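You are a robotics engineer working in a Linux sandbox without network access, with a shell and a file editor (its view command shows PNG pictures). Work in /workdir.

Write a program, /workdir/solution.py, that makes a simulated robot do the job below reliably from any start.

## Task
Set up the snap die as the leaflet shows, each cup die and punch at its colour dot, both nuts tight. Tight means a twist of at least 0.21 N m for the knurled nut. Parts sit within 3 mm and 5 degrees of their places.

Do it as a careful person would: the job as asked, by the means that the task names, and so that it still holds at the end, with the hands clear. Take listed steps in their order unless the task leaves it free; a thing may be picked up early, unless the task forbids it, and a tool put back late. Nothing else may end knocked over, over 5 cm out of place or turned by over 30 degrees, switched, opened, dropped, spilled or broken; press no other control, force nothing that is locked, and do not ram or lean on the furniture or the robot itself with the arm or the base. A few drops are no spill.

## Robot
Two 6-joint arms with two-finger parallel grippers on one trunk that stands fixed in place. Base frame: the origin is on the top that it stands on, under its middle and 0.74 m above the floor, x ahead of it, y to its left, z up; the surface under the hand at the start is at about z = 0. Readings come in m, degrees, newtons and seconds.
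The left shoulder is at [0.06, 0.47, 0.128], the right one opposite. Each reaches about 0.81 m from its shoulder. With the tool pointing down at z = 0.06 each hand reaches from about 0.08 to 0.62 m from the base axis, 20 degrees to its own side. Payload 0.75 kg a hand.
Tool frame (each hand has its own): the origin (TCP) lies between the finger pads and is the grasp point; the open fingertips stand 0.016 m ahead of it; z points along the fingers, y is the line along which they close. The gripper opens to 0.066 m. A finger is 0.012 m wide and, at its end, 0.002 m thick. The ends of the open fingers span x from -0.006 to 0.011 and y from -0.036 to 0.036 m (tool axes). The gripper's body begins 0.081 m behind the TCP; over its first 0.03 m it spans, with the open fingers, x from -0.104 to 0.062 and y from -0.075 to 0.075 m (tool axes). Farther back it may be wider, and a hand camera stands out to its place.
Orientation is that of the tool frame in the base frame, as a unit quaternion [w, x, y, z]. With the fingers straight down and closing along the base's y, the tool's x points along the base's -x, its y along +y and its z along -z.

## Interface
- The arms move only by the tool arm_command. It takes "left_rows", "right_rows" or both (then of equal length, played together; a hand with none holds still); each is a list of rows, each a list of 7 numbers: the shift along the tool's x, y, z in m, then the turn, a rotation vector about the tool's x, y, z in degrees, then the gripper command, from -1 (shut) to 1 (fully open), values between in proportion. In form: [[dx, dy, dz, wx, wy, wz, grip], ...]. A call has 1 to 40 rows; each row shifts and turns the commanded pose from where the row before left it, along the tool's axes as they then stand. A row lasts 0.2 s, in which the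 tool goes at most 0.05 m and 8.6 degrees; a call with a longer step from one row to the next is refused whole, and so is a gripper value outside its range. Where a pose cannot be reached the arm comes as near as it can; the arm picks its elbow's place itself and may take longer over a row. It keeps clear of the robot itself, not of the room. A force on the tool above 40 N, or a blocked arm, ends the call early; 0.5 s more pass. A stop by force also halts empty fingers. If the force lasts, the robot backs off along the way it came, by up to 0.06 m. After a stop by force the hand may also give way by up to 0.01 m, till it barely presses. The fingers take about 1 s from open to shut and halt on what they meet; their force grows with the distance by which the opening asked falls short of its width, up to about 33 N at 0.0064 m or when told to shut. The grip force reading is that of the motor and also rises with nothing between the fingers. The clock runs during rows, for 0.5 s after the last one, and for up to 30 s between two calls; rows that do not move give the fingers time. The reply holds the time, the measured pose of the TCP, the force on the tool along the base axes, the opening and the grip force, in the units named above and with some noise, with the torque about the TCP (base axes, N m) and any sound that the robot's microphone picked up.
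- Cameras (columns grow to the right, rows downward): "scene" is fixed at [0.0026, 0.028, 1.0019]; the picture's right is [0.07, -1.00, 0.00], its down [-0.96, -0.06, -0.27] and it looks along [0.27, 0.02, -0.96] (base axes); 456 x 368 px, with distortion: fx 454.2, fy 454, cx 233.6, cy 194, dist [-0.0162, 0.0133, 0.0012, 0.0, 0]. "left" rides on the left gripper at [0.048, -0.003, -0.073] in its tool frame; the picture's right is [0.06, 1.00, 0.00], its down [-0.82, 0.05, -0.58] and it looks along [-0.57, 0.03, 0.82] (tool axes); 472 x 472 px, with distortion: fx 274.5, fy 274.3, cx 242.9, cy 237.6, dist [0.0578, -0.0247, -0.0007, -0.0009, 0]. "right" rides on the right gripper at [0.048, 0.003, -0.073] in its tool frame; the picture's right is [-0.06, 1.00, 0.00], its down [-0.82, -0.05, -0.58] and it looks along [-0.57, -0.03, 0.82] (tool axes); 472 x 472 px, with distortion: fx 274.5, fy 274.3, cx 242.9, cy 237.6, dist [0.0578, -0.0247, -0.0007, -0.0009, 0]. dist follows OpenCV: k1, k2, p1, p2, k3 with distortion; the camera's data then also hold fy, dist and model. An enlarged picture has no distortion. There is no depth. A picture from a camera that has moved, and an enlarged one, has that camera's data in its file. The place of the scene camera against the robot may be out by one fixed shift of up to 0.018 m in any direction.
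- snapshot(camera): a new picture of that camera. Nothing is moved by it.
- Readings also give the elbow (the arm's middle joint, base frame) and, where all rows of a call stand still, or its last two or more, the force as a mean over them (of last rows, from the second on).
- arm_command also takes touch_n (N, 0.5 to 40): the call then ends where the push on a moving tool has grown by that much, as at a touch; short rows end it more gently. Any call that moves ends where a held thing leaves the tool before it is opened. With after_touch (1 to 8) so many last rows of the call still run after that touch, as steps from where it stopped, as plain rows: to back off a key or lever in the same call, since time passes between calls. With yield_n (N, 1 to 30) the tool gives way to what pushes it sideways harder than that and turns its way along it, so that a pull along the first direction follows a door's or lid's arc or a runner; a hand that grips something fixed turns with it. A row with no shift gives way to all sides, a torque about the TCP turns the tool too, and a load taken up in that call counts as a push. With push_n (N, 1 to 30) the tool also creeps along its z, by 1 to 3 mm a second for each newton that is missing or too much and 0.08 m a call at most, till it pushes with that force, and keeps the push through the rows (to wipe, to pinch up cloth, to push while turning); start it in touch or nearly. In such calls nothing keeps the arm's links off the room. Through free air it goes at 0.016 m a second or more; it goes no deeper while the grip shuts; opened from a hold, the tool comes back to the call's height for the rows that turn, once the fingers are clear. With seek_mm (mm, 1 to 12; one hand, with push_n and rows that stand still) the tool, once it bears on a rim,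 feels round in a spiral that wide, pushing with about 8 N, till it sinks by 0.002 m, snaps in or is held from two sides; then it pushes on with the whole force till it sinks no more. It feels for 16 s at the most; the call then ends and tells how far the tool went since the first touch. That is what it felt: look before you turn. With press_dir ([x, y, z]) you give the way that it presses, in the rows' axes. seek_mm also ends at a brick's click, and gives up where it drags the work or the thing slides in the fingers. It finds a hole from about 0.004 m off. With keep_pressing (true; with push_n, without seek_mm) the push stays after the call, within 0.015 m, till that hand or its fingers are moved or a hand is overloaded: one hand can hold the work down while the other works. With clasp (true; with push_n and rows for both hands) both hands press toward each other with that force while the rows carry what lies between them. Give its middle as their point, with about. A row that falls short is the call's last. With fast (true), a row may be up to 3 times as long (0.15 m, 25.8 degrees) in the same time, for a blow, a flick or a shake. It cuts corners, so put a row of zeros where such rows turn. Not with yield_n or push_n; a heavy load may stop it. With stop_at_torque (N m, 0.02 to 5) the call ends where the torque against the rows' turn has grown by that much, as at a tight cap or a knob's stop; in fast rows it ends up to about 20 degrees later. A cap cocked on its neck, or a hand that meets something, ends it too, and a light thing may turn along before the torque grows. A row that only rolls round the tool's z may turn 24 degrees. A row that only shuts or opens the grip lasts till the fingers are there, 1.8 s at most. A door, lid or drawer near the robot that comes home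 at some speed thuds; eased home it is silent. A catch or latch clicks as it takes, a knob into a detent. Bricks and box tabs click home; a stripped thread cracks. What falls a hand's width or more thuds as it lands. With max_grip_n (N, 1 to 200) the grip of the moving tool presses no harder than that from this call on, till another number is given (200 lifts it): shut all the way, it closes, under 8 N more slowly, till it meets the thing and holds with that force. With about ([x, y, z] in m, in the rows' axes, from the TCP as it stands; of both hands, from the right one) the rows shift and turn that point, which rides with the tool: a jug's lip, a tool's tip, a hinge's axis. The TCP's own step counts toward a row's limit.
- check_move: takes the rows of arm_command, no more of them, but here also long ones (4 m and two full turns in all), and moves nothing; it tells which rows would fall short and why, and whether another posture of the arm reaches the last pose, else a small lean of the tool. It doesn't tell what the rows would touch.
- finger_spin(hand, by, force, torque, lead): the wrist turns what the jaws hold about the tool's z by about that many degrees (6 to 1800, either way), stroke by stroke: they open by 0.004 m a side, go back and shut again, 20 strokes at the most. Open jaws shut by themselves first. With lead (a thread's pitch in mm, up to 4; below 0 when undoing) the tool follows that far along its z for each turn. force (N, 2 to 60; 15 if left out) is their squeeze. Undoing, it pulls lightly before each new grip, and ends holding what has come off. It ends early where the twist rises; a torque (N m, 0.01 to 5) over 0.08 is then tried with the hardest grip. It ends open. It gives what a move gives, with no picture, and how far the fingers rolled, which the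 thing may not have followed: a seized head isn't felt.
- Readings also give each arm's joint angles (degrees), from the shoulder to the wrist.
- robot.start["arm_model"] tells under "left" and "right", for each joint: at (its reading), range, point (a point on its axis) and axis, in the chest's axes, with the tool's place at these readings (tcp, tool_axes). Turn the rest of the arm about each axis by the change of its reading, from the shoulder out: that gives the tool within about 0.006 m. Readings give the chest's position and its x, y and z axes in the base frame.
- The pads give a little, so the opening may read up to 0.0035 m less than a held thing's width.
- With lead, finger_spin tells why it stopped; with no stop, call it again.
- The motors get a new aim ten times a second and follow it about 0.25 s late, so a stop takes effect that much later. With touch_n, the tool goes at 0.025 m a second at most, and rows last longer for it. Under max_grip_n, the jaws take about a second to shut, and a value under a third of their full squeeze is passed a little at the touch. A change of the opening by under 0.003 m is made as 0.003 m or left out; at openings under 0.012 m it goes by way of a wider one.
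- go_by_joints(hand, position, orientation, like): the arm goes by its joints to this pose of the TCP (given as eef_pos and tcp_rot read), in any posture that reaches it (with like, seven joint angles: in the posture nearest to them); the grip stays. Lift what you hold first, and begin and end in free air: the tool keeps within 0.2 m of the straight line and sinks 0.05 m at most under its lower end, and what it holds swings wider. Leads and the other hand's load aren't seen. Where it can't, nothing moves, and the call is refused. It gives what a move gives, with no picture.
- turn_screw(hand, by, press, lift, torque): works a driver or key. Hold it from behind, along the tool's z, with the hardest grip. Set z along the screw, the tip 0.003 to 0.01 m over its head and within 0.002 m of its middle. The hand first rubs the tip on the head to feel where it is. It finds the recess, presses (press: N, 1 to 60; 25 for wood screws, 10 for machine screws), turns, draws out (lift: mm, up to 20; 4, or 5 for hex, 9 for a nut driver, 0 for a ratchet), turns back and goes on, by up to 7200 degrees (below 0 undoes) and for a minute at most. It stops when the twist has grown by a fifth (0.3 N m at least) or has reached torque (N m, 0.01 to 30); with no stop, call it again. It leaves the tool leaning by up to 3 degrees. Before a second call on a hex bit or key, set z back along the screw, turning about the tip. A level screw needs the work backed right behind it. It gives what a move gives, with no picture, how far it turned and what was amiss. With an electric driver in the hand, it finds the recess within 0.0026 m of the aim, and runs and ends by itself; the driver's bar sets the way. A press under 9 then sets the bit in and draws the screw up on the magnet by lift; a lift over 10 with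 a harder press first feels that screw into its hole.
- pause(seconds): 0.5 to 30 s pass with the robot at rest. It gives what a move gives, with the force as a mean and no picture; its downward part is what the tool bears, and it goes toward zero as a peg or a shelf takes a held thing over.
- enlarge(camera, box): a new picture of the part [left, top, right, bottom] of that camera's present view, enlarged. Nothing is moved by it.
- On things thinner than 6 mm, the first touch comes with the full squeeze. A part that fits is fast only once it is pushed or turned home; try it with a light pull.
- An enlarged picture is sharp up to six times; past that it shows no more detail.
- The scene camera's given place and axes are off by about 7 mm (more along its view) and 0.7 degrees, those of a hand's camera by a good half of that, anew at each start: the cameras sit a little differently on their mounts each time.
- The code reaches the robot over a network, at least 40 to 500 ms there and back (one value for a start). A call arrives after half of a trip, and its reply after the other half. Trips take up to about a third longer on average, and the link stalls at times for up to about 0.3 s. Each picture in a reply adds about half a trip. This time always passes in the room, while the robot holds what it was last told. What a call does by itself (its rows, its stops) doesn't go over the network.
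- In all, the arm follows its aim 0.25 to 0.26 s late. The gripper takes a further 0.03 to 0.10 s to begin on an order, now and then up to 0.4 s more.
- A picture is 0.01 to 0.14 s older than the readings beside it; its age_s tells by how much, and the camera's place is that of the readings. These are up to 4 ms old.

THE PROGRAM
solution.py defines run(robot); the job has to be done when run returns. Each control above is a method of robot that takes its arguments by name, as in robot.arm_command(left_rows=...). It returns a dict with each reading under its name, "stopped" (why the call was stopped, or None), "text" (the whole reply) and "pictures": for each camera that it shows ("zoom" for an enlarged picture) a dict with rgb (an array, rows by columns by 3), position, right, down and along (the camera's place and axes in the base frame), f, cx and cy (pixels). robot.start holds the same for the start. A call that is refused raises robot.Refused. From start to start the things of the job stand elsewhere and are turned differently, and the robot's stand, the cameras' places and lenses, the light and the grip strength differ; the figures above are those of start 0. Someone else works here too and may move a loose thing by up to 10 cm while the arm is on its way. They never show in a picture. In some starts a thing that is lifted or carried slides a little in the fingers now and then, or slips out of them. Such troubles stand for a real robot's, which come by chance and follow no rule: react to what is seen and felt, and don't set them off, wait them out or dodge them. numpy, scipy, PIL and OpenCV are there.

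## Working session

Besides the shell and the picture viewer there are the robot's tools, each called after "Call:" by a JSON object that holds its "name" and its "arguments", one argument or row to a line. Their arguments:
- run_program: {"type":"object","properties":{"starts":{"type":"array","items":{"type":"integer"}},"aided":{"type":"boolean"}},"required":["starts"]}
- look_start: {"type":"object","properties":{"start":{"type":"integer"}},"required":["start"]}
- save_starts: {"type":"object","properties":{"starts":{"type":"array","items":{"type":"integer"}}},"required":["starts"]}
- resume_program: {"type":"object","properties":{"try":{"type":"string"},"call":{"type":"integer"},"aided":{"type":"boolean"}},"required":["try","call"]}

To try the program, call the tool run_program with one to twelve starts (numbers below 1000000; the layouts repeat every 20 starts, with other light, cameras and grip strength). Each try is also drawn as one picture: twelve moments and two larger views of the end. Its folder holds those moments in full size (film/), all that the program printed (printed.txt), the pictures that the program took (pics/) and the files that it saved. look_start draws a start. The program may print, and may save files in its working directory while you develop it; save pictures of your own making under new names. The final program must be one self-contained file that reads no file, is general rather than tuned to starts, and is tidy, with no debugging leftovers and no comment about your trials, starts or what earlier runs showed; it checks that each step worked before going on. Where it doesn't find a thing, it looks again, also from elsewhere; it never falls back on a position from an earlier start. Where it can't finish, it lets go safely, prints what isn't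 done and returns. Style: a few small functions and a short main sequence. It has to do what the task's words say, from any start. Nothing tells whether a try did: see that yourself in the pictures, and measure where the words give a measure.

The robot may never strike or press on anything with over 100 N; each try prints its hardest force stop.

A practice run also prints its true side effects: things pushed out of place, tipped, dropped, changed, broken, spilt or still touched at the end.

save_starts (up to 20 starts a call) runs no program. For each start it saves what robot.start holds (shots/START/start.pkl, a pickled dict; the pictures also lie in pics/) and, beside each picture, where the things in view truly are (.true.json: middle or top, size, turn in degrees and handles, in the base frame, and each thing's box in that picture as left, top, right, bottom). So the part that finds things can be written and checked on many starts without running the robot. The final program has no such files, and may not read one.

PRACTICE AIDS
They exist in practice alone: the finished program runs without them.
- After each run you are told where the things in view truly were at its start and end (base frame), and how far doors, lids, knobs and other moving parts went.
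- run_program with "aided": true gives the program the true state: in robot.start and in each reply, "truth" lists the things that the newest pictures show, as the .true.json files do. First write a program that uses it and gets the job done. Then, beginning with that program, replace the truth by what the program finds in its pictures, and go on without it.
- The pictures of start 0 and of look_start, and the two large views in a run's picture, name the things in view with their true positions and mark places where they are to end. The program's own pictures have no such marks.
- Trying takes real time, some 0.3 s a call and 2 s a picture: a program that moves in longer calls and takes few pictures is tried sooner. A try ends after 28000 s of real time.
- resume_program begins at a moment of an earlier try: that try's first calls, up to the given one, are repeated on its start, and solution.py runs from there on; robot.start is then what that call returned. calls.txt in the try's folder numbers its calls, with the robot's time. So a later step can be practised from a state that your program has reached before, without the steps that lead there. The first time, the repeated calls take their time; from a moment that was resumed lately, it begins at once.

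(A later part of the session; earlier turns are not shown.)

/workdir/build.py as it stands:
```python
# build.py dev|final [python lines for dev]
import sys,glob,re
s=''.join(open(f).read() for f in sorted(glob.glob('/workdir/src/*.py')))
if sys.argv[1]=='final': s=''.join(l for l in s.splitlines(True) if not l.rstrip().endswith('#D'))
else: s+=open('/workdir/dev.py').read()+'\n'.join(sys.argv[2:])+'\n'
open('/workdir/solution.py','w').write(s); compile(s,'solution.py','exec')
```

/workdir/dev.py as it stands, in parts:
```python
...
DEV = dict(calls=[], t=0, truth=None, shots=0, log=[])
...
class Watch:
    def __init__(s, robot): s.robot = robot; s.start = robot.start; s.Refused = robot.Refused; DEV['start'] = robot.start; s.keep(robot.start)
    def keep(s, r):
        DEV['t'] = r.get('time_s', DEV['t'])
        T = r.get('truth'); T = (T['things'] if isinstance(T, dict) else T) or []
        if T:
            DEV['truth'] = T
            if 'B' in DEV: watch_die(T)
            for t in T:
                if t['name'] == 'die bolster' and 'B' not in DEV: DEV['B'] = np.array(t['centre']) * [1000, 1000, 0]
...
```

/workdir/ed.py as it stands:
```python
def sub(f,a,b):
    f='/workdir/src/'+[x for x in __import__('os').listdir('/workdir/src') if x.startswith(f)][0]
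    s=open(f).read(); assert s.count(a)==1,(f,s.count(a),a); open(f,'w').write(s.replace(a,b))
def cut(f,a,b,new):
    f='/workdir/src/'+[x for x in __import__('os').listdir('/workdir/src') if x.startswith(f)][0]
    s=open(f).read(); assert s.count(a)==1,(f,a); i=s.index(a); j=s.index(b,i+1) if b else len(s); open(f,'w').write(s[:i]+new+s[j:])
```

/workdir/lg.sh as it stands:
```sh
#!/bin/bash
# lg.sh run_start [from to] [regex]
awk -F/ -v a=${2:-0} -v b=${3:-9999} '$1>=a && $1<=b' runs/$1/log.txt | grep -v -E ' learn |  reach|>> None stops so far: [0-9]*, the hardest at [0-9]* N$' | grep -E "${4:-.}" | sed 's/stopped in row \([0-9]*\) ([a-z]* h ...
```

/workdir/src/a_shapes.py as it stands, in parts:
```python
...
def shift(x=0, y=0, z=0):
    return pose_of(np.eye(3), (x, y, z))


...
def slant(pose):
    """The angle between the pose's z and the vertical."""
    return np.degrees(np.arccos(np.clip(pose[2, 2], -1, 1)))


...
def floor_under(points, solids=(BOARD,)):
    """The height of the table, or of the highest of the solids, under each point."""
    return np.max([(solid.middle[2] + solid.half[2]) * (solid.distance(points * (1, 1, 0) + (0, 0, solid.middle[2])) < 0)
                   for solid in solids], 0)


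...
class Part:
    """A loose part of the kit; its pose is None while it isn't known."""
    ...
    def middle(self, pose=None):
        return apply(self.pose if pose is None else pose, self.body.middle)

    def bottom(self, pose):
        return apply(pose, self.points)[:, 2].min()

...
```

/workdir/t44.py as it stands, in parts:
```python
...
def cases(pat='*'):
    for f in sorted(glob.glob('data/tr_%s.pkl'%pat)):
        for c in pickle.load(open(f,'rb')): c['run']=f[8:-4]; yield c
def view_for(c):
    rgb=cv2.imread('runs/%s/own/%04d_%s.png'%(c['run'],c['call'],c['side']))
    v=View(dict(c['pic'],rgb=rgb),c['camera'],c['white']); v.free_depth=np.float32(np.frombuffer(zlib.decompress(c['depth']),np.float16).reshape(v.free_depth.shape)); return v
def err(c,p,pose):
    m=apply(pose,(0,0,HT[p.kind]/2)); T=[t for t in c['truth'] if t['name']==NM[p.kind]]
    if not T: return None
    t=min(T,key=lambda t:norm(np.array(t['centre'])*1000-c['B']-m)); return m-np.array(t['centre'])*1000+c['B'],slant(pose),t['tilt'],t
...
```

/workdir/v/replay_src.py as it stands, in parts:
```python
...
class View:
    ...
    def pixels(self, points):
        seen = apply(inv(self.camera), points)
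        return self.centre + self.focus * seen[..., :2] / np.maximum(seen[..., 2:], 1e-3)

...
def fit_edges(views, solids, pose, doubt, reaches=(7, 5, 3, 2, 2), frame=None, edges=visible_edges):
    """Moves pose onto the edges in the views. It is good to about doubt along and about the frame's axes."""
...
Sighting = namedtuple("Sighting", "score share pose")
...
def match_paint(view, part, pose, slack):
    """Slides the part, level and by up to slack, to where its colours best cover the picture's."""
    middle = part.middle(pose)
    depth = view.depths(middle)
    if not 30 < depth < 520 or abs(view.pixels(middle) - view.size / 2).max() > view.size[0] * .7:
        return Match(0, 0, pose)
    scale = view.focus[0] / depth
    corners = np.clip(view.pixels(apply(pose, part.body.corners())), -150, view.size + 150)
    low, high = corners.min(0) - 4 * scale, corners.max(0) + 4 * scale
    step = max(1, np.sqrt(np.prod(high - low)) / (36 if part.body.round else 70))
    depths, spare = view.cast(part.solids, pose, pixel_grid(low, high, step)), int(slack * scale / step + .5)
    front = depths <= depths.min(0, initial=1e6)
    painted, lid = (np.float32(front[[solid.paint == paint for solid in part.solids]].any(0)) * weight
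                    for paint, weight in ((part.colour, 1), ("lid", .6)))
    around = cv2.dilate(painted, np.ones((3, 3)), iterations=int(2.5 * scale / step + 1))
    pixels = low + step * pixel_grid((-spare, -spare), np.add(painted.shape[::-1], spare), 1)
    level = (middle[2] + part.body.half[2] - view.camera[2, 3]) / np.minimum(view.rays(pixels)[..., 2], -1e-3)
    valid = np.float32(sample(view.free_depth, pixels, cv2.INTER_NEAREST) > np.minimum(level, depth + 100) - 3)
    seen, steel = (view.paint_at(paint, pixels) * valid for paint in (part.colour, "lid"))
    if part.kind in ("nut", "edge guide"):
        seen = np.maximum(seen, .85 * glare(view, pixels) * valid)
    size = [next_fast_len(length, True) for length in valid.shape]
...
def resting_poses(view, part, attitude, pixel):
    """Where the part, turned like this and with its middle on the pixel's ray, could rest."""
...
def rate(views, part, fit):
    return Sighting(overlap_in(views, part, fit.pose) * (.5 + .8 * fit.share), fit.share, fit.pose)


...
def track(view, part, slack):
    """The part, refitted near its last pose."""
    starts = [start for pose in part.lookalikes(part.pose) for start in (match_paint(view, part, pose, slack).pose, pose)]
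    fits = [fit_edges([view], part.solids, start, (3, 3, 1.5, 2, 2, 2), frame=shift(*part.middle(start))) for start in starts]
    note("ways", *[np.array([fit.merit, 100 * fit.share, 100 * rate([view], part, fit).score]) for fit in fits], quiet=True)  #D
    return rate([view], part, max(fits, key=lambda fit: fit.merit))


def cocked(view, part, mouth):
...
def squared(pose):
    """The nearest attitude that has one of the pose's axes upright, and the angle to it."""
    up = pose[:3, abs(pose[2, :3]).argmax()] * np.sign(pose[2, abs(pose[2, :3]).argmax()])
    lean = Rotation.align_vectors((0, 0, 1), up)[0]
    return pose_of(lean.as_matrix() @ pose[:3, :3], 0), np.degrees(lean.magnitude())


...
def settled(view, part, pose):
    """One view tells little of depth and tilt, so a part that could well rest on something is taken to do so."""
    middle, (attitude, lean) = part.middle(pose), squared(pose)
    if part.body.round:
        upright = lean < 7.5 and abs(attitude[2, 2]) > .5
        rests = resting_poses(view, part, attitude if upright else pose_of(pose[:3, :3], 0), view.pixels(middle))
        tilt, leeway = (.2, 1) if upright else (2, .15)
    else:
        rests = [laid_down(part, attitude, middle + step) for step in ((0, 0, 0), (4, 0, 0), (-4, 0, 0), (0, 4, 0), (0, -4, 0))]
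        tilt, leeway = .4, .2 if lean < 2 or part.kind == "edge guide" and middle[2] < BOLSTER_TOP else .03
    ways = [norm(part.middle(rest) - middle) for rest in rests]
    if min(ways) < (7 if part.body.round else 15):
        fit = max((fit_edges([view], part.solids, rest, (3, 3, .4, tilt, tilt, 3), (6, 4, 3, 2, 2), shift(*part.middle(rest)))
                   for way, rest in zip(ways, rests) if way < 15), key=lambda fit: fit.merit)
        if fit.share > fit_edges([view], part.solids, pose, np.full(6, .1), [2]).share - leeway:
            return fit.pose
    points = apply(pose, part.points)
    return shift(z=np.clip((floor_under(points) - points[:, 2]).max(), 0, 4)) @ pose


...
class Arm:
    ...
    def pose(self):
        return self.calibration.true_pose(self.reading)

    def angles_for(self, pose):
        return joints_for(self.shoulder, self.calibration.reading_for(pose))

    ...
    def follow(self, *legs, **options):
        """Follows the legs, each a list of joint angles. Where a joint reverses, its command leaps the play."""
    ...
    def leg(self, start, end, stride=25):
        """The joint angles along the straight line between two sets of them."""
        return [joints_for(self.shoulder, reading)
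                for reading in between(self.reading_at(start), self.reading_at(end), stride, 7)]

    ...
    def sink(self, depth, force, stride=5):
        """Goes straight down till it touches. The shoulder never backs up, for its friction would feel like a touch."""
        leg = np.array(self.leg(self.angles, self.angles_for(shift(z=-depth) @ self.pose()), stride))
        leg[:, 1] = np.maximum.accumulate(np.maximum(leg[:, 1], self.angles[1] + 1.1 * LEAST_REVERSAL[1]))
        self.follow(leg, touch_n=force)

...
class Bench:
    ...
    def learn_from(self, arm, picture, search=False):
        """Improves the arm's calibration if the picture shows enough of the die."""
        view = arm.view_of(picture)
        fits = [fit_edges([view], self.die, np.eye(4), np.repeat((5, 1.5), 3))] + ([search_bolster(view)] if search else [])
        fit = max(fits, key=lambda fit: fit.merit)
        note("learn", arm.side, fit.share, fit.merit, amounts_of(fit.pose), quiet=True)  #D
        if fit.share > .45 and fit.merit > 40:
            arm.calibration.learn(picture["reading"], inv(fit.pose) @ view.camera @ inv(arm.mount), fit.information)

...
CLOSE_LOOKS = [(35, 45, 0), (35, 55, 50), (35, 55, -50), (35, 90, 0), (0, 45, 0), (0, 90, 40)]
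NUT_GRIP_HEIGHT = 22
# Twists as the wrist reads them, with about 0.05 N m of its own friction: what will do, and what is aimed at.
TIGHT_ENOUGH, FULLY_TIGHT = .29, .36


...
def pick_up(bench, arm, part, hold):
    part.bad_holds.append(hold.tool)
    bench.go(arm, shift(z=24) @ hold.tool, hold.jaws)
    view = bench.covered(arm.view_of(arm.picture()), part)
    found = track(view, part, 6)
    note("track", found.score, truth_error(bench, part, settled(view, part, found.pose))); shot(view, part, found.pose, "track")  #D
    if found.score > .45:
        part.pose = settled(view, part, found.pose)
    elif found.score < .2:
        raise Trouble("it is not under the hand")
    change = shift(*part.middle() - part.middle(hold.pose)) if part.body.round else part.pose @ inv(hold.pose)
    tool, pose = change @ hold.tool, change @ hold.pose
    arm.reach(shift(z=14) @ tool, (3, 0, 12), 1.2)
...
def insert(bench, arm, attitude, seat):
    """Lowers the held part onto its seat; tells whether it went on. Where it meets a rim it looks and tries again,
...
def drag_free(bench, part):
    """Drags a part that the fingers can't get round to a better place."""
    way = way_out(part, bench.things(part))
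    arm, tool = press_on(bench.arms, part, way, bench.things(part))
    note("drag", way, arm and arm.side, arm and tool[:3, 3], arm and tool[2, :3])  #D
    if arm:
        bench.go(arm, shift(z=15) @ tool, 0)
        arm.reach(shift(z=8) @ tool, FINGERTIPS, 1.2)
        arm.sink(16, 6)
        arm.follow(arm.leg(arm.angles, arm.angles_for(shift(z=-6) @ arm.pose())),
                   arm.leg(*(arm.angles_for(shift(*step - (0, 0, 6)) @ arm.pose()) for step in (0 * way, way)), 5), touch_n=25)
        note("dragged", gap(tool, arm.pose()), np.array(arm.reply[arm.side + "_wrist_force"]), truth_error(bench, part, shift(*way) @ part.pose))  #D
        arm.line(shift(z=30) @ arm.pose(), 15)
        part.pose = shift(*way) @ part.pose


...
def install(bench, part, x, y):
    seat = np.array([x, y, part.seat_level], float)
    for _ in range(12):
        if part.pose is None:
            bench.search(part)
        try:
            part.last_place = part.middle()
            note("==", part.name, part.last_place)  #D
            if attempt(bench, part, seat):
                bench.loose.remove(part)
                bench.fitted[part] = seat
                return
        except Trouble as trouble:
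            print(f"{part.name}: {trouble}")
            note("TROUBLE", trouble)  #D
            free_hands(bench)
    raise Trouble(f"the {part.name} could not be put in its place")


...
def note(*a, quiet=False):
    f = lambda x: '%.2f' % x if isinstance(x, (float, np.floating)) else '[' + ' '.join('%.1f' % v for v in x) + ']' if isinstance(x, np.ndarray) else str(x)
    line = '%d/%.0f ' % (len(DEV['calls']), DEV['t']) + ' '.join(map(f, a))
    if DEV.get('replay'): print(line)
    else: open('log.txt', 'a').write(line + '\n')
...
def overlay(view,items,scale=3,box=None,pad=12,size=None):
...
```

```bash
cd /workdir && python t44.py 'cup|nut|spring|punch$' | cut -c1-150; grep -h runs o1 o2 | wc -l
```

```text
027_start108 66 10 red cup die 0.67 0.55 [-0.8  2.1  6. ] t0:0 prior [ 1.9 -0.2  8.5] t1
027_start108 91 10 yellow cup die 0.76 0.68 [-0.7  3.5 -0.2] t180:180 prior [-0.5 -0.9 -0.3] t178
027_start108 126 10 yellow cup die 0.36 0.74 [-0.7  0.4  0.1] t89:90 prior [-1.4  4.2 -0.4] t90
027_start108 130 6 yellow cup die 0.31 0.73 [-0.7  0.8  0.4] t89:90 prior [ 0.8 -1.7 -0. ] t89
027_start108 331 6 green punch 0.73 0.64 [2.6 0.3 0.2] t0:0 prior [ 2.1 -0.1  0.2] t0
027_start108 353 6 red punch 0.79 0.63 [2.5 0.5 0.3] t0:0 prior [2.3 0.8 0.2] t0
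027_start108 505 10 nut 0.86 0.88 [ 2.5 -0.2  0.1] t0:0 prior [ 1.1 -0.7 -1.4] t2
027_start108 507 6 nut 1.00 0.86 [2.8 0.  0.2] t0:0 prior [ 2.5 -0.2  0.1] t0
027_start114 83 10 yellow cup die 0.00 0.01 [97.1 32.1 -0.5] t180:180 prior [79.6 43.2 -1.5] t178
027_start114 85 10 yellow cup die 0.00 0.00 [93.4 39.  -0.5] t180:180 prior [79.6 43.2 -1.5] t178
027_start114 105 10 yellow cup die 0.36 0.70 [-2.1 -1.  -0.6] t88:90 prior [-1.1 -0.6  0.5] t89
027_start114 109 6 yellow cup die 0.36 0.77 [-2.1 -0.4 -0.5] t89:90 prior [-1.7 -0.6 -0.3] t90
027_start80 85 10 yellow cup die 0.73 0.63 [ 1.7  5.4 -9.4] t0:0 prior [-0.3 -0.2 -1.7] t2
027_start80 338 10 red punch 0.00 0.16 [-15.9 -16.1  88. ] t0:80 prior [ -3.8 -21.8  87.8] t1
027_start80 340 10 red punch 0.00 0.09 [  4.7 -24.8  88. ] t1:80 prior [ -3.8 -21.8  87.8] t1
027_start80 342 10 red punch 0.00 0.30 [ -5.  -22.7  88. ] t1:80 prior [ -3.8 -21.8  87.8] t1
027_start82 45 10 green cup die 0.70 0.53 [-0.  -0.6  0.1] t8:0 prior [-1.5 -0.2 -0.8] t9
027_start88 109 10 yellow cup die 0.35 0.75 [ 0.3  1.5 -0.3] t89:90 prior [ 0.5  0.7 -0.5] t90
027_start88 113 6 yellow cup die 0.28 0.72 [-0.4  1.1 -0.2] t89:90 prior [-0.1  0.5 -0.2] t90
027_start89 45 10 green cup die 0.00 0.01 [-53.1  23.6   2.5] t0:90 prior [-59.1  10.2  -0.7] t1
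027_start89 47 10 green cup die 0.00 0.00 [-66.2  24.9   2.5] t0:90 prior [-59.1  10.2  -0.7] t1
027_start96 122 10 yellow cup die 0.19 0.41 [ 0.9 -0.5  6. ] t169:33 prior [ 3.5 -8.4  5.9] t170
027_start96 125 10 yellow cup die 0.19 0.50 [ 2.2 -4.5  6.1] t169:33 prior [ 3.5 -8.4  5.9] t170
027_start96 128 10 yellow cup die 0.36 0.49 [-0.2 -1.1  5.8] t171:33 prior [ 3.5 -8.4  5.9] t170
027_start96 131 10 yellow cup die 0.38 0.20 [-14.    3.7   4.5] t0:33 prior [-7.8 11.2  5.5] t6
027_start96 133 10 yellow cup die 0.22 0.22 [-9.5 13.6  4.6] t0:33 prior [-7.8 11.2  5.5] t6
027_start96 135 10 yellow cup die 0.36 0.20 [-1.2 12.8  4.4] t0:33 prior [-7.8 11.2  5.5] t6
027_start96 141 10 yellow cup die 0.00 0.16 [-14.1  -8.8  71.5] t0:0 prior [-10.5  27.   65.3] t2
027_start96 143 10 yellow cup die 0.00 0.13 [-8.1 29.2 65.5] t0:33 prior [-10.5  27.   65.3] t2
027_start96 145 10 yellow cup die 0.35 0.17 [-20.5  23.2  65.5] t0:33 prior [-10.5  27.   65.3] t2
027_start96 179 10 yellow cup die 0.26 0.21 [-114.2   -4.8  -21.3] t100:0 prior [-114.     4.9  -12.9] t101
027_start96 181 10 yellow cup die 0.26 0.14 [-122.7    5.3  -13. ] t101:0 prior [-114.     4.9  -12.9] t101
027_start96 183 10 yellow cup die 0.33 0.21 [-121.7   -6.7  -21.1] t102:0 prior [-114.     4.9  -12.9] t101
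027_start96 186 10 yellow cup die 0.11 0.06 [ -91.9 -173.3  -11.5] t0:0 prior [ -92.2 -163.1  -13.3] t5
027_start96 188 10 yellow cup die 0.12 0.11 [ -93.5 -174.   -11.5] t0:0 prior [ -92.2 -163.1  -13.3] t5
027_start96 190 10 yellow cup die 0.08 0.27 [ -5.2 -11.4   1.7] t87:33 prior [ -7.2 -11.2  -1.1] t86
027_start96 192 10 yellow cup die 0.48 0.38 [-6.4 -1.3  1.8] t87:33 prior [ -7.2 -11.2  -1.1] t86
027_start96 194 10 yellow cup die 0.30 0.30 [-9.2 -3.9  1.7] t86:33 prior [ -7.2 -11.2  -1.1] t86
027_start96 202 10 yellow cup die 0.12 0.51 [ 1.5 -2.3  0.4] t21:33 prior [ 0.1 -2.8  2.9] t20
027_start96 204 10 yellow cup die 0.63 0.58 [ 2.6 -1.8  0.4] t20:33 prior [ 0.1 -2.8  2.9] t20
027_start96 206 6 yellow cup die 0.04 0.59 [ 3.  -6.1  5.8] t25:33 prior [ 6.5 -2.8  5.7] t22
027_start96 209 10 yellow cup die 0.76 0.66 [1.  3.  5.9] t30:33 prior [ 6.5 -2.8  5.7] t22
027_start96 211 6 yellow cup die 0.88 0.73 [0.3 1.2 5.6] t31:33 prior [0.9 2.9 5.9] t30
028_start103 85 10 yellow cup die 0.71 0.55 [-1.4  1.1  0.2] t8:0 prior [-2.6  0.6 -2.9] t8
028_start111 45 10 green cup die 0.00 0.16 [51.4 69.5  8.5] t0:0 prior [51.  70.4  9. ] t3
028_start111 47 10 green cup die 0.00 0.14 [-80.5 -33.6   2.5] t0:90 prior [51.  70.4  9. ] t3
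028_start111 49 10 green cup die 0.36 0.70 [-0.1  2.4  0.1] t89:90 prior [-0.2  1.2 -0.2] t94
028_start111 51 10 green cup die 0.70 0.79 [-0.5  3.   0.3] t91:90 prior [-0.2  1.2 -0.2] t94
028_start111 54 6 green cup die 0.33 0.71 [0.  2.3 0.4] t90:90 prior [-0.5  3.   0.3] t91
028_start118 45 10 green cup die 0.00 0.00 [-95.4 -24.1   2.5] t0:90 prior [-81.2 -18.    0.7] t5
028_start118 47 10 green cup die 0.00 0.00 [-82.  -19.1   2.5] t0:90 prior [-81.2 -18.    0.7] t5
028_start120 97 6 yellow cup die 0.72 0.64 [-2.9 -1.9 -9.4] t0:0 prior [-0.   0.3 -0.5] t0
028_start128 98 10 yellow cup die 0.23 0.75 [-0.2 -0.5 -0. ] t89:90 prior [ 0.4  1.3 -0.7] t90
028_start128 102 6 yellow cup die 0.25 0.69 [-0.  -0.3  0.2] t89:90 prior [ 0.9 -0.5 -0.2] t89
028_start129 83 6 yellow cup die 0.63 0.67 [-3.3  0.6 -0.5] t0:9 prior [-3.   0.9 -0.5] t0
028_start134 106 10 yellow cup die 0.70 0.66 [-3.   2.9 -0.1] t180:180 prior [ 0.1  0.4 -0. ] t179
028_start134 108 6 yellow cup die 0.81 0.67 [-2.5  3.3 -0. ] t180:180 prior [-3.   2.8 -0.1] t180
028_start134 122 10 yellow cup die 0.07 0.67 [ 0.3 -2.6 -0.5] t87:90 prior [ 2.  -1.  -1.5] t90
028_start134 124 10 yellow cup die 0.33 0.70 [-1.7 -2.7 -0.6] t88:90 prior [ 2.  -1.  -1.5] t90
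028_start134 126 10 yellow cup die 0.10 0.66 [ 0.6 -3.2 -0.3] t87:90 prior [ 2.  -1.  -1.5] t90
028_start134 128 10 yellow cup die 0.00 0.00 [-108.3   53.1   -9.2] t90:90 prior [-109.3   51.8   -6.9] t90
028_start134 130 10 yellow cup die 0.00 0.00 [-109.6   53.4   -9.2] t90:90 prior [-109.3   51.8   -6.9] t90
028_start134 132 10 yellow cup die 0.26 0.21 [-157.    47.1   -9.3] t90:90 prior [-158.    46.4   -9.7] t88
028_start134 134 10 yellow cup die 0.40 0.27 [-158.7   42.1   -9.4] t89:90 prior [-158.    46.4   -9.7] t88
028_start134 136 10 yellow cup die 0.40 0.32 [-151.1   60.4   -9.4] t86:90 prior [-158.    46.4   -9.7] t88
028_start134 144 10 yellow cup die 0.12 0.17 [-175.4    6.6   -9.3] t81:90 prior [-181.7   13.6   -6.7] t83
028_start134 146 10 yellow cup die 0.27 0.21 [-179.     4.8   -9.3] t84:90 prior [-181.7   13.6   -6.7] t83
028_start134 148 10 yellow cup die 0.27 0.12 [-170.2    7.1   -9.3] t83:90 prior [-181.7   13.6   -6.7] t83
028_start134 150 10 yellow cup die 0.21 0.18 [-174.2   33.1   -9.3] t84:90 prior [-170.7   22.9  -10.4] t86
028_start134 152 10 yellow cup die 0.25 0.17 [-173.2   33.2   -9.3] t84:90 prior [-170.7   22.9  -10.4] t86
028_start134 154 10 yellow cup die 0.09 0.17 [-175.1   33.2   -9.3] t88:90 prior [-170.7   22.9  -10.4] t86
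028_start134 157 6 yellow cup die 0.55 0.41 [-152.2   74.8   -6.5] t107:90 prior [-146.1   70.7   -6.6] t105
028_start134 163 10 yellow cup die 0.16 0.30 [-150.    64.2   -6.6] t106:90 prior [-155.8   76.6   -6.8] t104
028_start134 165 10 yellow cup die 0.25 0.47 [-153.6   64.2   -6.8] t104:90 prior [-155.8   76.6   -6.8] t104
028_start134 167 10 yellow cup die 0.54 0.60 [-149.3   63.4   -6.9] t103:90 prior [-155.8   76.6   -6.8] t104
028_start134 169 6 yellow cup die 0.14 0.19 [-151.1   63.2   -6.9] t104:90 prior [-149.2   63.4   -6.9] t103
028_start134 176 10 yellow cup die 0.58 0.64 [-149.7   62.1   -6.6] t105:90 prior [-149.2   63.4   -6.9] t103
028_start134 180 6 yellow cup die 0.41 0.32 [-141.5   72.8   -6.5] t108:90 prior [-142.9   77.2   -6.6] t105
028_start134 188 10 yellow cup die 0.61 0.64 [-145.6   77.7   -6.8] t104:90 prior [-142.9   77.2   -6.6] t105
028_start134 191 6 yellow cup die 0.29 0.42 [-148.    84.3   -7. ] t103:90 prior [-143.2   83.4   -6.8] t104
028_start134 197 10 yellow cup die 0.53 0.40 [-143.5   87.6   -7.4] t99:90 prior [-143.2   83.4   -6.8] t104
028_start134 200 6 yellow cup die 0.17 0.25 [-149.4   87.7   -7.6] t99:90 prior [-143.4   87.6   -7.4] t99
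028_start134 203 10 yellow cup die 0.39 0.40 [-154.8   88.9   -7.5] t100:90 prior [-143.4   87.6   -7.4] t99
028_start134 205 10 yellow cup die 0.45 0.35 [-142.6   86.2   -7.6] t99:90 prior [-143.4   87.6   -7.4] t99
028_start134 207 10 yellow cup die 0.45 0.34 [-141.6   87.1   -7.7] t99:90 prior [-143.4   87.6   -7.4] t99
028_start134 210 10 yellow cup die 0.51 0.44 [-153.1   66.9   -8. ] t96:90 prior [-160.8   73.3   -8. ] t98
028_start134 214 6 yellow cup die 0.10 0.22 [-158.3   59.7   -9.3] t82:90 prior [-164.9   62.2   -9.2] t84
433
18
```

```bash
cd /workdir && cat > t46.py <<'E'
from t44 import *
ims=[]
for spec in sys.argv[1:]:
    r,n=spec.split(':')
    for c in cases('*start'+r):
        if c['call']!=int(n): continue
        v=view_for(c); p=Part(c['kind'],c['colour']); p.pose=c['pose']
        f=track(v,p,c['slack']); s=settled(v,p,f.pose); e=err(c,p,s)
        print(spec,'true',np.array(e[3]['centre'])*1000-c['B'],'free',err(c,p,f.pose)[:2],'%.2f %.2f'%f[:2],'settled',e[:2])
        for rest in resting_poses(v,p,squared(f.pose)[0],v.pixels(p.middle(f.pose))):
            for R in ((4,3,2,2),(6,4,3,2,2)):
                q=fit_edges([v], p.solids, rest, (3, 3, .4, .2, .2, 3), R, shift(*p.middle(rest))); print('    ',err(c,p,q.pose)[0],'%.2f %.1f'%(q.share,q.merit),end='')
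            print()
        ims.append(overlay(v,[(p.solids,s)],3,pad=40,size=330))
while len(ims)%4: ims.append(ims[0]*0)
cv2.imwrite('v/a.png',np.vstack([np.hstack(ims[i:i+4]) for i in range(0,len(ims),4)]))
E
python t46.py 80:85 120:97 108:66 108:126 128:98 111:49 82:45 103:85
```

```text
80:85 true [-123.  179.   22.] free (array([-0.1,  1.1, -0.5]), np.float64(2.6345421336345636)) 0.73 0.63 settled (array([ 1.7,  5.4, -9.4]), np.float64(0.00941942958978692))
     [ 1.7  5.4 -9.4] 0.61 32.1     [ 1.7  5.4 -9.4] 0.61 32.4
     [ 0.1  0.8 -0.5] 0.62 33.1     [ 0.1  0.8 -0.5] 0.61 32.2
120:97 true [-123.  179.   22.] free (array([-0.6, -0.2, -1.2]), np.float64(0.44946264080085846)) 0.72 0.64 settled (array([-2.9, -1.9, -9.4]), np.float64(0.03573196244519906))
     [-2.9 -1.9 -9.4] 0.64 34.2     [-2.9 -1.9 -9.4] 0.64 34.1
     [-0.4 -0.1 -0.6] 0.62 31.5     [-0.3 -0.1 -0.6] 0.62 31.9
108:66 true [-137.  247.   13.] free (array([-0.8,  2.1,  6. ]), np.float64(0.45964809803746115)) 0.67 0.55 settled (array([-0.8,  2.1,  6. ]), np.float64(0.45964809803746115))
     [ 0.8 -0.5 -0.5] 0.66 37.6     [ 0.8 -0.5 -0.5] 0.66 37.4
108:126 true [-101.  126.   19.] free (array([1. , 2.3, 1.6]), np.float64(88.75844271903338)) 0.36 0.74 settled (array([-0.7,  0.4,  0.1]), np.float64(88.77346723012894))
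     [-0.8  0.3  0.2] 0.63 34.5     [-0.7  0.3  0.2] 0.63 34.5
128:98 true [-104.  131.   19.] free (array([0.6, 0.3, 0.7]), np.float64(89.31772465771053)) 0.23 0.75 settled (array([-0.2, -0.5, -0. ]), np.float64(89.37494674525362))
     [-0.3 -0.6 -0. ] 0.71 42.9     [-0.3 -0.7 -0. ] 0.71 43.1
111:49 true [-19. 351.  19.] free (array([-0.9,  1.8,  0.8]), np.float64(90.16752532134424)) 0.36 0.70 settled (array([-0.1,  2.4,  0.1]), np.float64(89.24921836121798))
     [-0.   2.4  0.2] 0.69 41.1     [-0.1  2.4  0.2] 0.70 41.1
82:45 true [-146.  240.   13.] free (array([ 0.5,  0.3, -1.5]), np.float64(8.100972258744585)) 0.70 0.53 settled (array([-0. , -0.6,  0.1]), np.float64(7.8941990047213215))
     [ 1.1  0.5 -0.6] 0.55 26.2     [ 1.1  0.5 -0.6] 0.56 26.5
103:85 true [-57. 144.  22.] free (array([-0.6,  1.2, -1.2]), np.float64(8.033429567444687)) 0.71 0.55 settled (array([-1.4,  1.1,  0.2]), np.float64(7.608262644255102))
     [-0.5  0.8 -0.4] 0.63 34.0     [-0.5  0.8 -0.4] 0.62 33.3
```

View /workdir/v/a.png

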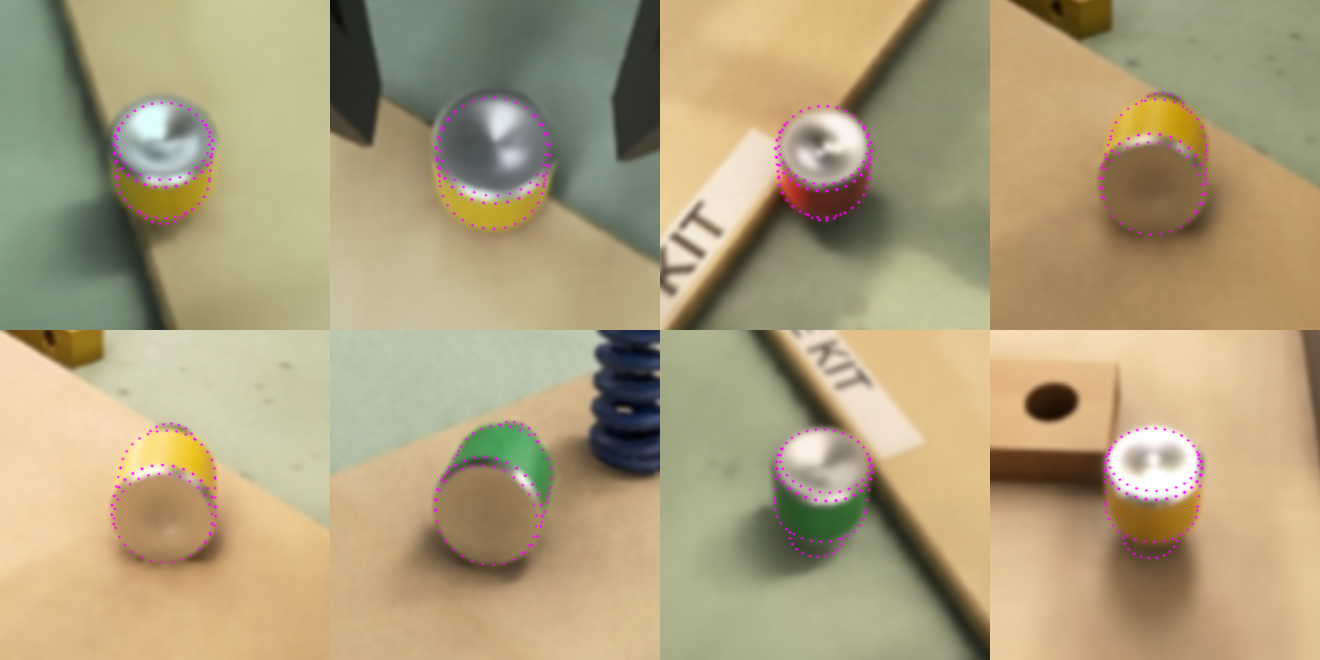

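```bash
cd /workdir && python - <<'E'
from ed import *
sub('d','''for paint, weight in ((part.colour, 1), ("lid", .6)))''','''for paint, weight in ((part.colour, 1), ("lid", .6 * (slant(pose) < 60))))''')
sub('d','''    """Slides the part, level and by up to slack, to where its colours best cover the picture's."""''','''    """Slides the part, level and by up to slack, to where its colours best cover the picture's.
    A lid counts only where it faces up: on its side it mirrors the table."""''')
sub('d','upright = lean < 7.5 and','upright = lean < 10 and')
sub('d','''        tilt, leeway = (.2, 1) if upright else (2, .15)
''','''        rests = [rest for rest in rests if part.bottom(rest) > floor_under(part.middle(rest)) - 1] or rests
        tilt, leeway = (.2, 1) if upright else (2, .15)
''')
E
cat t32.py; python t44.py 'cup' | cut -c1-150 | grep -v -E 'start96|start134 (12[89]|1[3-9].|2..)'
```

```text
# t32.py 'glob' : survey regression
import sys,rp,glob,numpy as np,time
def T(r):
    t=r.get('truth'); return (t['things'] if isinstance(t,dict) else t) or []
for d in sorted(glob.glob(sys.argv[1])):
    N=int([l for l in open(d+'/log.txt') if ' == ' in l or 'TROUBLE' in l][0].split('/')[0])
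    N=min(N,int([l for l in open(d+'/log.txt') if ' find ' in l][0].split('/')[0]))
    notes=[]; t0=time.time()
    src=rp.source
    def source(extra=''):
        G=src(extra); G['_notes']=notes; return G
    G=rp.load(d,N,quiet='collect'); b=G['bench']; B=G['DEV']['B']
    tr=[t for c in G['calls'][:N] for t in T(c[2])]
    out=[]
    sc={}
    for a in G['NOTES']:
        if a[0]=='find': sc.setdefault(a[1],[]).append(a[2])
    for p in b.loose:
        if p.pose is None: out.append('MISSING '+p.name); continue
        c=G['apply'](p.pose,(0,0,G['HT'][p.kind]/2)); e=min(np.linalg.norm(np.array(t['centre'])*1000-B-c) for t in tr if t['name']==G['NM'][p.kind])
        if e>9: out.append('OFF %s %.0f'%(p.name,e))
    print(d[5:],out,'green %s'%['%.2f'%sc.get(n,[0])[0] for n in ('green cup die','green punch')],'least %.2f'%min(min(v) for v in sc.values()),'%.0fs'%(time.time()-t0),flush=True)
027_start108 66 10 red cup die 0.67 0.55 [-0.8  2.1  6. ] t0:0 prior [ 1.9 -0.2  8.5] t1
027_start108 91 10 yellow cup die 0.79 0.68 [-0.7  3.5 -0.2] t180:180 prior [-0.5 -0.9 -0.3] t178
027_start114 83 10 yellow cup die 0.00 0.01 [97.1 32.1 -0.5] t180:180 prior [79.6 43.2 -1.5] t178
027_start114 85 10 yellow cup die 0.00 0.00 [93.4 39.  -0.5] t180:180 prior [79.6 43.2 -1.5] t178
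027_start89 45 10 green cup die 0.00 0.01 [-53.1  23.6   2.5] t0:90 prior [-59.1  10.2  -0.7] t1
027_start89 47 10 green cup die 0.00 0.00 [-66.2  24.9   2.5] t0:90 prior [-59.1  10.2  -0.7] t1
027_start89 120 10 yellow cup die 0.77 0.65 [-0.   0.6 -0.5] t0:9 prior [ 1.6 -0.9 -1.3] t4
027_start89 123 6 yellow cup die 0.73 0.76 [-2.   0.2 -0.6] t0:9 prior [0.1 0.3 0.3] t9
027_start98 64 10 red cup die 0.00 0.18 [-18.2  72.3  -9.5] t0:0 prior [-20.3  71.  -10.9] t5
027_start98 66 10 red cup die 0.00 0.18 [-26.2  72.9  -9.5] t0:0 prior [-20.3  71.  -10.9] t5
027_start98 120 10 yellow cup die 0.71 0.57 [ 2.5 -0.6 -0.7] t0:0 prior [-0.7  1.2  0.8] t3
028_start111 45 10 green cup die 0.00 0.16 [51.4 69.5  8.5] t0:0 prior [51.  70.4  9. ] t3
028_start111 47 10 green cup die 0.00 0.14 [-80.5 -33.6   2.5] t0:90 prior [51.  70.4  9. ] t3
028_start111 51 10 green cup die 0.94 0.79 [-0.5  3.   0.3] t91:90 prior [-0.2  1.2 -0.2] t94
028_start118 45 10 green cup die 0.00 0.00 [-95.4 -24.1   2.5] t0:90 prior [-81.2 -18.    0.7] t5
028_start118 47 10 green cup die 0.00 0.00 [-82.  -19.1   2.5] t0:90 prior [-81.2 -18.    0.7] t5
028_start128 98 10 yellow cup die 0.49 0.75 [-0.2 -0.5 -0. ] t89:90 prior [ 0.4  1.3 -0.7] t90
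028_start129 81 10 yellow cup die 0.64 0.70 [-3.   0.9 -0.5] t0:9 prior [-0.3  0.5  0.1] t7
028_start129 83 6 yellow cup die 0.63 0.67 [-3.3  0.6 -0.5] t0:9 prior [-3.   0.9 -0.5] t0
028_start134 106 10 yellow cup die 0.72 0.66 [-3.   2.9 -0.1] t180:180 prior [ 0.1  0.4 -0. ] t179
028_start134 108 6 yellow cup die 0.83 0.67 [-2.5  3.3 -0. ] t180:180 prior [-3.   2.8 -0.1] t180
028_start134 122 10 yellow cup die 0.09 0.68 [ 0.3 -2.6 -0.5] t87:90 prior [ 2.  -1.  -1.5] t90
028_start134 124 10 yellow cup die 0.49 0.70 [-1.7 -2.7 -0.6] t88:90 prior [ 2.  -1.  -1.5] t90
028_start134 126 10 yellow cup die 0.11 0.66 [ 0.6 -3.2 -0.3] t87:90 prior [ 2.  -1.  -1.5] t90
213
```

```bash
cd /workdir && python - <<'E'
from ed import *
sub('d','''    """The part, refitted near its last pose."""''','''    """The part, refitted near its last pose. Here its edges alone will do, for glare can bleach its colour."""''')
sub('d','''  #D
    return rate([view], part, max(fits, key=lambda fit: fit.merit))
''','''  #D
    fit = max(fits, key=lambda fit: fit.merit)
    return Sighting(max(rate([view], part, fit).score, (fit.share - .1) * (fit.merit > 15)), fit.share, fit.pose)
''')
sub('h','found = track(view, part, 6)','found = track(view, part, 8)')
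E
grep -h runs o1 o2 | wc -l; ps aux | grep mktr | wc -l; (timeout 570 python t32.py 'runs/028_start1[01]*' 2>&1 | cut -c1-200)
```

```text
20
3
028_start102 [] green ['0.69', '0.70'] least 0.69 74s
028_start103 [] green ['0.65', '0.77'] least 0.51 76s
028_start104 [] green ['0.64', '0.61'] least 0.54 63s
028_start110 [] green ['0.62', '0.74'] least 0.62 52s
028_start111 [] green ['0.71', '0.72'] least 0.66 43s
028_start115 [] green ['0.69', '0.68'] least 0.63 48s
028_start116 [] green ['0.71', '0.72'] least 0.71 37s
028_start118 [] green ['0.67', '0.78'] least 0.58 62s
```

```bash
cd /workdir && python build.py dev 'DEV["only"]=["edge guide"]' && echo ok
```

```text
ok
```

Call:
{"name": "resume_program", "arguments": {
  "try": "028_start128",
  "call": 229,
  "aided": true
}}

```text
start 128: the program ran to its end; ended at 797 s after 0 calls; force stops 0; side effects: none; picture: runs/029_start128/film.png
truly, at the start (base frame, m): cup die middle [0.178, 0.252, 0.013], turned 93.0 degrees; snap punch middle [0.419, -0.327, 0.034], turned -112.0 degrees; cup die middle [0.146, 0.168, 0.013], turned 52.0 degrees; snap punch middle [0.384, -0.116, 0.034], turned -166.0 degrees; cup die middle [0.282, 0.366, 0.022], turned 156.0 degrees; snap punch middle [0.347, -0.291, 0.034], turned 128.0 degrees; die spring middle [0.342, 0.332, 0.032], turned -77.0 degrees; die spring middle [0.34, 0.276, 0.032], turned 155.0 degrees; edge guide middle [0.169, -0.008, 0.007], turned -88.0 degrees; punch plate middle [0.464, -0.051, 0.024], turned 88.0 degrees; knurled nut middle [0.212, -0.17, 0.016], turned -23.0 degrees; die bolster middle [0.315, 0.005, 0.057], turned -90.0 degrees; snap die kit board middle [0.345, 0.005, 0.025], turned -90.0 degrees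; snap die leaflet middle [0.623, 0.034, 0.133], turned -90.0 degrees
truly, at the end (base frame, m): cup die middle [0.307, 0.039, 0.033], turned 95.0 degrees; snap punch middle [0.419, -0.327, 0.034], turned -112.0 degrees; cup die middle [0.307, 0.005, 0.033], turned 125.0 degrees; snap punch middle [0.384, -0.116, 0.034], turned -166.0 degrees; cup die middle [0.307, -0.029, 0.033], turned -135.0 degrees; snap punch middle [0.347, -0.291, 0.034], turned 128.0 degrees; die spring middle [0.342, 0.332, 0.032], turned -77.0 degrees; die spring middle [0.34, 0.276, 0.032], turned 155.0 degrees; edge guide middle [0.366, -0.014, 0.016], turned 90.0 degrees; punch plate middle [0.465, -0.051, 0.024], turned 88.0 degrees; knurled nut middle [0.212, -0.17, 0.016], turned -23.0 degrees; knurled nut middle [0.292, -0.28, 0.016], turned -76.0 degrees; die bolster middle [0.315, 0.005, 0.057], turned -90.0 degrees; snap die kit board middle [0.345, 0.005, 0.025], turned -90.0 degrees; orange t-shirt middle [0.351, -0.518, 0.038], its own corners (two of the hem, then the upper outer ends) [[0.359, -0.598, 0.006], [0.347, -0.527, 0.005], [0.449, -0.469, 0.005], [0.275, -0.573, 0.005]], the middle of its top edge [0.375, -0.431, 0.012], 20% lying open; pressing basket middle [0.36, -0.522, 0.05], turned 0.0 degrees
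CRASH "left", "right")]
                 ~~~^^^^^^^^^^^^^
  File "solution.py", line 791, in __init__
    self.mount, self.white = inv(self.reading) @ camera_pose(robot.start["pictures"][side]), 1
                                                             ~~~~~~~~~~~~~~~~~~~~~~~^^^^^^
KeyError: 'right'
```

```bash
cd /workdir && python - <<'E'
s=open('dev.py').read()
s=s.replace("    def __init__(s, robot): s.robot = robot; s.start = robot.start; s.Refused = robot.Refused; DEV['start'] = robot.start; s.keep(robot.start)",
"""    def __init__(s, robot):
        s.robot = robot; s.start = robot.start; s.Refused = robot.Refused
        for cam in ('left', 'right', 'scene'):
            if cam not in s.start['pictures']: r = robot.snapshot(camera=cam); s.start = dict(s.start, pictures=dict(s.start['pictures'], **r['pictures']), truth=r.get('truth'))
        DEV['start'] = s.start; s.keep(s.start)""")
open('dev.py','w').write(s)
E
python build.py dev 'DEV["only"]=["edge guide"]' && echo ok
```

```text
ok
```

Call:
{"name": "resume_program", "arguments": {
  "try": "028_start128",
  "call": 229,
  "aided": true
}}

```text
start 128: the program ran to its end; ended at 1295 s after 140 calls; force stops 0; side effects: none; picture: runs/030_start128/film.png
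truly, at the start (base frame, m): cup die middle [0.178, 0.252, 0.013], turned 93.0 degrees; snap punch middle [0.419, -0.327, 0.034], turned -112.0 degrees; cup die middle [0.146, 0.168, 0.013], turned 52.0 degrees; snap punch middle [0.384, -0.116, 0.034], turned -166.0 degrees; cup die middle [0.282, 0.366, 0.022], turned 156.0 degrees; snap punch middle [0.347, -0.291, 0.034], turned 128.0 degrees; die spring middle [0.342, 0.332, 0.032], turned -77.0 degrees; die spring middle [0.34, 0.276, 0.032], turned 155.0 degrees; edge guide middle [0.169, -0.008, 0.007], turned -88.0 degrees; punch plate middle [0.464, -0.051, 0.024], turned 88.0 degrees; knurled nut middle [0.212, -0.17, 0.016], turned -23.0 degrees; die bolster middle [0.315, 0.005, 0.057], turned -90.0 degrees; snap die kit board middle [0.345, 0.005, 0.025], turned -90.0 degrees; snap die leaflet middle [0.623, 0.034, 0.133], turned -90.0 degrees
truly, at the end (base frame, m): cup die middle [0.307, 0.039, 0.033], turned 95.0 degrees; snap punch middle [0.419, -0.327, 0.034], turned -112.0 degrees; cup die middle [0.307, 0.005, 0.033], turned 125.0 degrees; snap punch middle [0.384, -0.116, 0.034], turned -166.0 degrees; cup die middle [0.307, -0.029, 0.033], turned -135.0 degrees; snap punch middle [0.347, -0.291, 0.034], turned 128.0 degrees; die spring middle [0.342, 0.332, 0.032], turned -77.0 degrees; die spring middle [0.34, 0.276, 0.032], turned 155.0 degrees; edge guide middle [0.367, -0.015, 0.016], turned 90.0 degrees; punch plate middle [0.465, -0.051, 0.024], turned 88.0 degrees; knurled nut middle [0.212, -0.17, 0.016], turned -23.0 degrees; knurled nut middle [0.292, -0.28, 0.016], turned -76.0 degrees; orange t-shirt middle [0.351, -0.518, 0.038], its own corners (two of the hem, then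 the upper outer ends) [[0.359, -0.598, 0.006], [0.347, -0.527, 0.005], [0.449, -0.469, 0.005], [0.275, -0.573, 0.005]], the middle of its top edge [0.375, -0.431, 0.012], 20% lying open; pressing basket middle [0.36, -0.522, 0.05], turned 0.0 degrees; die bolster middle [0.315, 0.005, 0.057], turned -90.0 degrees; snap die kit board middle [0.345, 0.005, 0.025], turned -90.0 degrees
edge guide: the fingers could not get at it
edge guide: the fingers could not get at it
edge guide: the fingers could not get at it
edge guide: the fingers could not get at it
edge guide: the fingers could not get at it
edge guide: the fingers could not get at it
edge guide: the fingers could not get at it
edge guide: the fingers could not get at it
edge guide: the fingers could not get at it
edge guide: the fingers could not get at it
edge guide: the fingers could not get at it
edge guide: the fingers could not get at it
Stopped: the edge guide could not be put in its place.
Not in place: punch plate, edge guide, spring, spring, red punch, yellow punch, green punch, nut, nut, red cup die, yellow cup die, green cup die.
```

```bash
cd /workdir && W=190 ./lg.sh 030_start128 0 300 '==|inspect|drag|move|TROUBLE' | head -24
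```

```text
42/913 == edge guide [50.5 -19.0 16.3]
44/948 inspect 0.74 0.68 E(0.2 0.4 -0.3) t0:180
44/948 drag [15.0 -26.0 0] right [54.5 -18.6 38.8] [0 0 -1.0]
49/968 dragged [15.5 -24.7 11.8 0.2 0 -0.3] [4.8 8.4 0.2] E(15.2 -25.6 -0.3) t0:180
50/969 TROUBLE the fingers could not get at it
50/969 == edge guide [66.2 -44.6 15.7]
52/974 inspect 0.65 0.45 E(0.2 -0.1 -0.3) t0:180
52/974 drag [15.0 -26.0 0] right [54.5 -19.1 38.8] [0 0 -1.0]
58/995 dragged [14.9 -24.7 3.7 0.2 0 0] [4.8 7.1 0.2] E(15.2 -26.0 -0.3) t0:180
59/996 TROUBLE the fingers could not get at it
59/996 == edge guide [66.2 -45.0 15.7]
61/1000 inspect 0.64 0.44 E(0.1 0.7 -0.3) t0:180
61/1000 drag [15.0 -26.0 0] right [54.4 -18.3 38.7] [0 0 -1.0]
65/1016 dragged [14.0 -26.7 4.4 0.1 -0.2 -0.2] [5.2 7.1 -0.2] E(15.1 -25.3 -0.3) t0:180
66/1018 TROUBLE the fingers could not get at it
66/1018 == edge guide [66.1 -44.3 15.7]
68/1022 inspect 0.59 0.36 E(0.3 0.1 -0.3) t90:180
68/1022 drag [15.0 -26.0 0] right [54.6 -18.9 38.7] [0 0 -1.0]
72/1058 dragged [15.0 -24.2 -0.2 -0.1 0 -0.4] [5.1 7.1 -0.3] E(15.3 -24.9 -0.3) t90:180
73/1060 TROUBLE the fingers could not get at it
73/1060 == edge guide [66.3 -44.9 15.7]
77/1098 inspect 0.88 0.70 E(0.8 1.0 -0.2) t0:180
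77/1098 drag [15.0 -26.0 0] right [55.1 -19.0 38.9] [0 0 -1.0]
82/1124 dragged [15.1 -24.0 5.1 0.1 0.1 -0.5] [5.3 7.4 0.6] E(15.8 -25.0 -0.2) t0:180
```

```bash
cd /workdir && python - <<'E'
from ed import *
cut('h','''        arm.sink(16, 6)
''','''        note("dragged"''','''        path = [arm.angles] + [arm.angles_for(shift(*step - (0, 0, DRAG_PRESS)) @ tool) for step in (0 * way, way)]
        arm.follow(arm.leg(*path[:2], 5), arm.leg(*path[1:], 5), touch_n=25)
''')
sub('h','NUT_GRIP_HEIGHT = 22\n','NUT_GRIP_HEIGHT = 22\n# Aiming this far below a part\'s top makes the soft arm press on it with about as many newtons.\nDRAG_PRESS = 8\n')
sub('h','for _ in range(12):','for _ in range(DEV.get("tries", 12)):')
E
python build.py dev 'DEV["only"]=["edge guide"]; DEV["tries"]=4' && python - <<'E'
import sys; sys.path.insert(0,'/workdir')
from ed import *
sub('h','for _ in range(DEV.get("tries", 12)):','for _ in range(12):')
E
```

```text
(no output)
```

Call:
{"name": "resume_program", "arguments": {
  "try": "028_start128",
  "call": 229,
  "aided": true
}}

```text
start 128: the program ran to its end; ended at 1100 s after 75 calls; force stops 0; side effects: none; picture: runs/031_start128/film.png
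truly, at the start (base frame, m): cup die middle [0.178, 0.252, 0.013], turned 93.0 degrees; snap punch middle [0.419, -0.327, 0.034], turned -112.0 degrees; cup die middle [0.146, 0.168, 0.013], turned 52.0 degrees; snap punch middle [0.384, -0.116, 0.034], turned -166.0 degrees; cup die middle [0.282, 0.366, 0.022], turned 156.0 degrees; snap punch middle [0.347, -0.291, 0.034], turned 128.0 degrees; die spring middle [0.342, 0.332, 0.032], turned -77.0 degrees; die spring middle [0.34, 0.276, 0.032], turned 155.0 degrees; edge guide middle [0.169, -0.008, 0.007], turned -88.0 degrees; punch plate middle [0.464, -0.051, 0.024], turned 88.0 degrees; knurled nut middle [0.212, -0.17, 0.016], turned -23.0 degrees; die bolster middle [0.315, 0.005, 0.057], turned -90.0 degrees; snap die kit board middle [0.345, 0.005, 0.025], turned -90.0 degrees; snap die leaflet middle [0.623, 0.034, 0.133], turned -90.0 degrees
truly, at the end (base frame, m): cup die middle [0.307, 0.039, 0.033], turned 95.0 degrees; snap punch middle [0.419, -0.327, 0.034], turned -112.0 degrees; cup die middle [0.307, 0.005, 0.033], turned 125.0 degrees; snap punch middle [0.384, -0.116, 0.034], turned -166.0 degrees; cup die middle [0.307, -0.029, 0.033], turned -135.0 degrees; snap punch middle [0.347, -0.291, 0.034], turned 128.0 degrees; die spring middle [0.342, 0.332, 0.032], turned -77.0 degrees; die spring middle [0.34, 0.276, 0.032], turned 155.0 degrees; edge guide middle [0.369, -0.016, 0.016], turned 91.0 degrees; punch plate middle [0.465, -0.051, 0.024], turned 88.0 degrees; knurled nut middle [0.212, -0.17, 0.016], turned -23.0 degrees; knurled nut middle [0.292, -0.28, 0.016], turned -76.0 degrees; orange t-shirt middle [0.351, -0.518, 0.038], its own corners (two of the hem, then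 the upper outer ends) [[0.359, -0.598, 0.006], [0.347, -0.527, 0.005], [0.449, -0.469, 0.005], [0.275, -0.573, 0.005]], the middle of its top edge [0.375, -0.431, 0.012], 20% lying open; pressing basket middle [0.36, -0.522, 0.05], turned 0.0 degrees; die bolster middle [0.315, 0.005, 0.057], turned -90.0 degrees; snap die kit board middle [0.345, 0.005, 0.025], turned -90.0 degrees
edge guide: the fingers could not get at it
edge guide: the fingers could not get at it
edge guide: the fingers could not get at it
edge guide: the fingers could not get at it
Stopped: the edge guide could not be put in its place.
Not in place: punch plate, edge guide, spring, spring, red punch, yellow punch, green punch, nut, nut, red cup die, yellow cup die, green cup die.
```

```bash
cd /workdir && W=190 ./lg.sh 031_start128 0 300 '==|inspect|drag|move|TROUBLE|seated|!!' | head -24
```

```text
42/912 == edge guide [50.8 -19.3 16.4]
44/947 inspect 0.77 0.67 E(0.2 0.2 -0.2) t90:180
44/947 drag [15.0 -26.0 0] right [54.5 -18.8 38.8] [0 0 -1.0]
48/984 dragged [13.3 -21.6 0.1 0.7 -0.5 0] [3.3 8.2 3.1] E(13.2 -22.7 -0.2) t90:180
49/985 TROUBLE the fingers could not get at it
49/985 == edge guide [66.2 -44.7 15.8]
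53/1020 inspect 0.88 0.74 E(0.2 0.8 -0.4) t0:180
53/1020 drag [15.0 26.0 0] left [53.6 -18.8 38.9] [-0.3 0 -0.9]
57/1041 dragged [15.7 25.3 -5.4 -0.3 -0.3 0.3] [4.9 -5.9 -0.1] E(15.2 24.8 -0.4) t0:180
58/1043 TROUBLE the fingers could not get at it
58/1043 == edge guide [68.2 4.8 15.6]
60/1046 inspect 0.84 0.08 E(0.4 -0.5 -0.2) t0:180
60/1046 drag [15.0 26.0 0] left [53.9 -18.1 39.0] [-0.3 0 -0.9]
63/1060 dragged [15.5 25.6 -5.1 -0.4 0.1 0.1] [4.7 -6.5 -1.2] E(14.4 24.5 -0.2) t0:180
64/1061 TROUBLE the fingers could not get at it
64/1061 == edge guide [68.4 5.5 15.8]
66/1065 inspect 0.84 0.08 E(-0.1 0.6 -0.2) t0:180
66/1065 drag [15.0 -26.0 0] right [50.6 -18.4 38.8] [0 0 -1.0]
70/1090 dragged [15.9 -25.3 -1.8 0.6 0.1 -0.4] [4.3 6.7 -0.7] E(14.9 -23.3 -0.2) t0:180
71/1091 TROUBLE the fingers could not get at it
```

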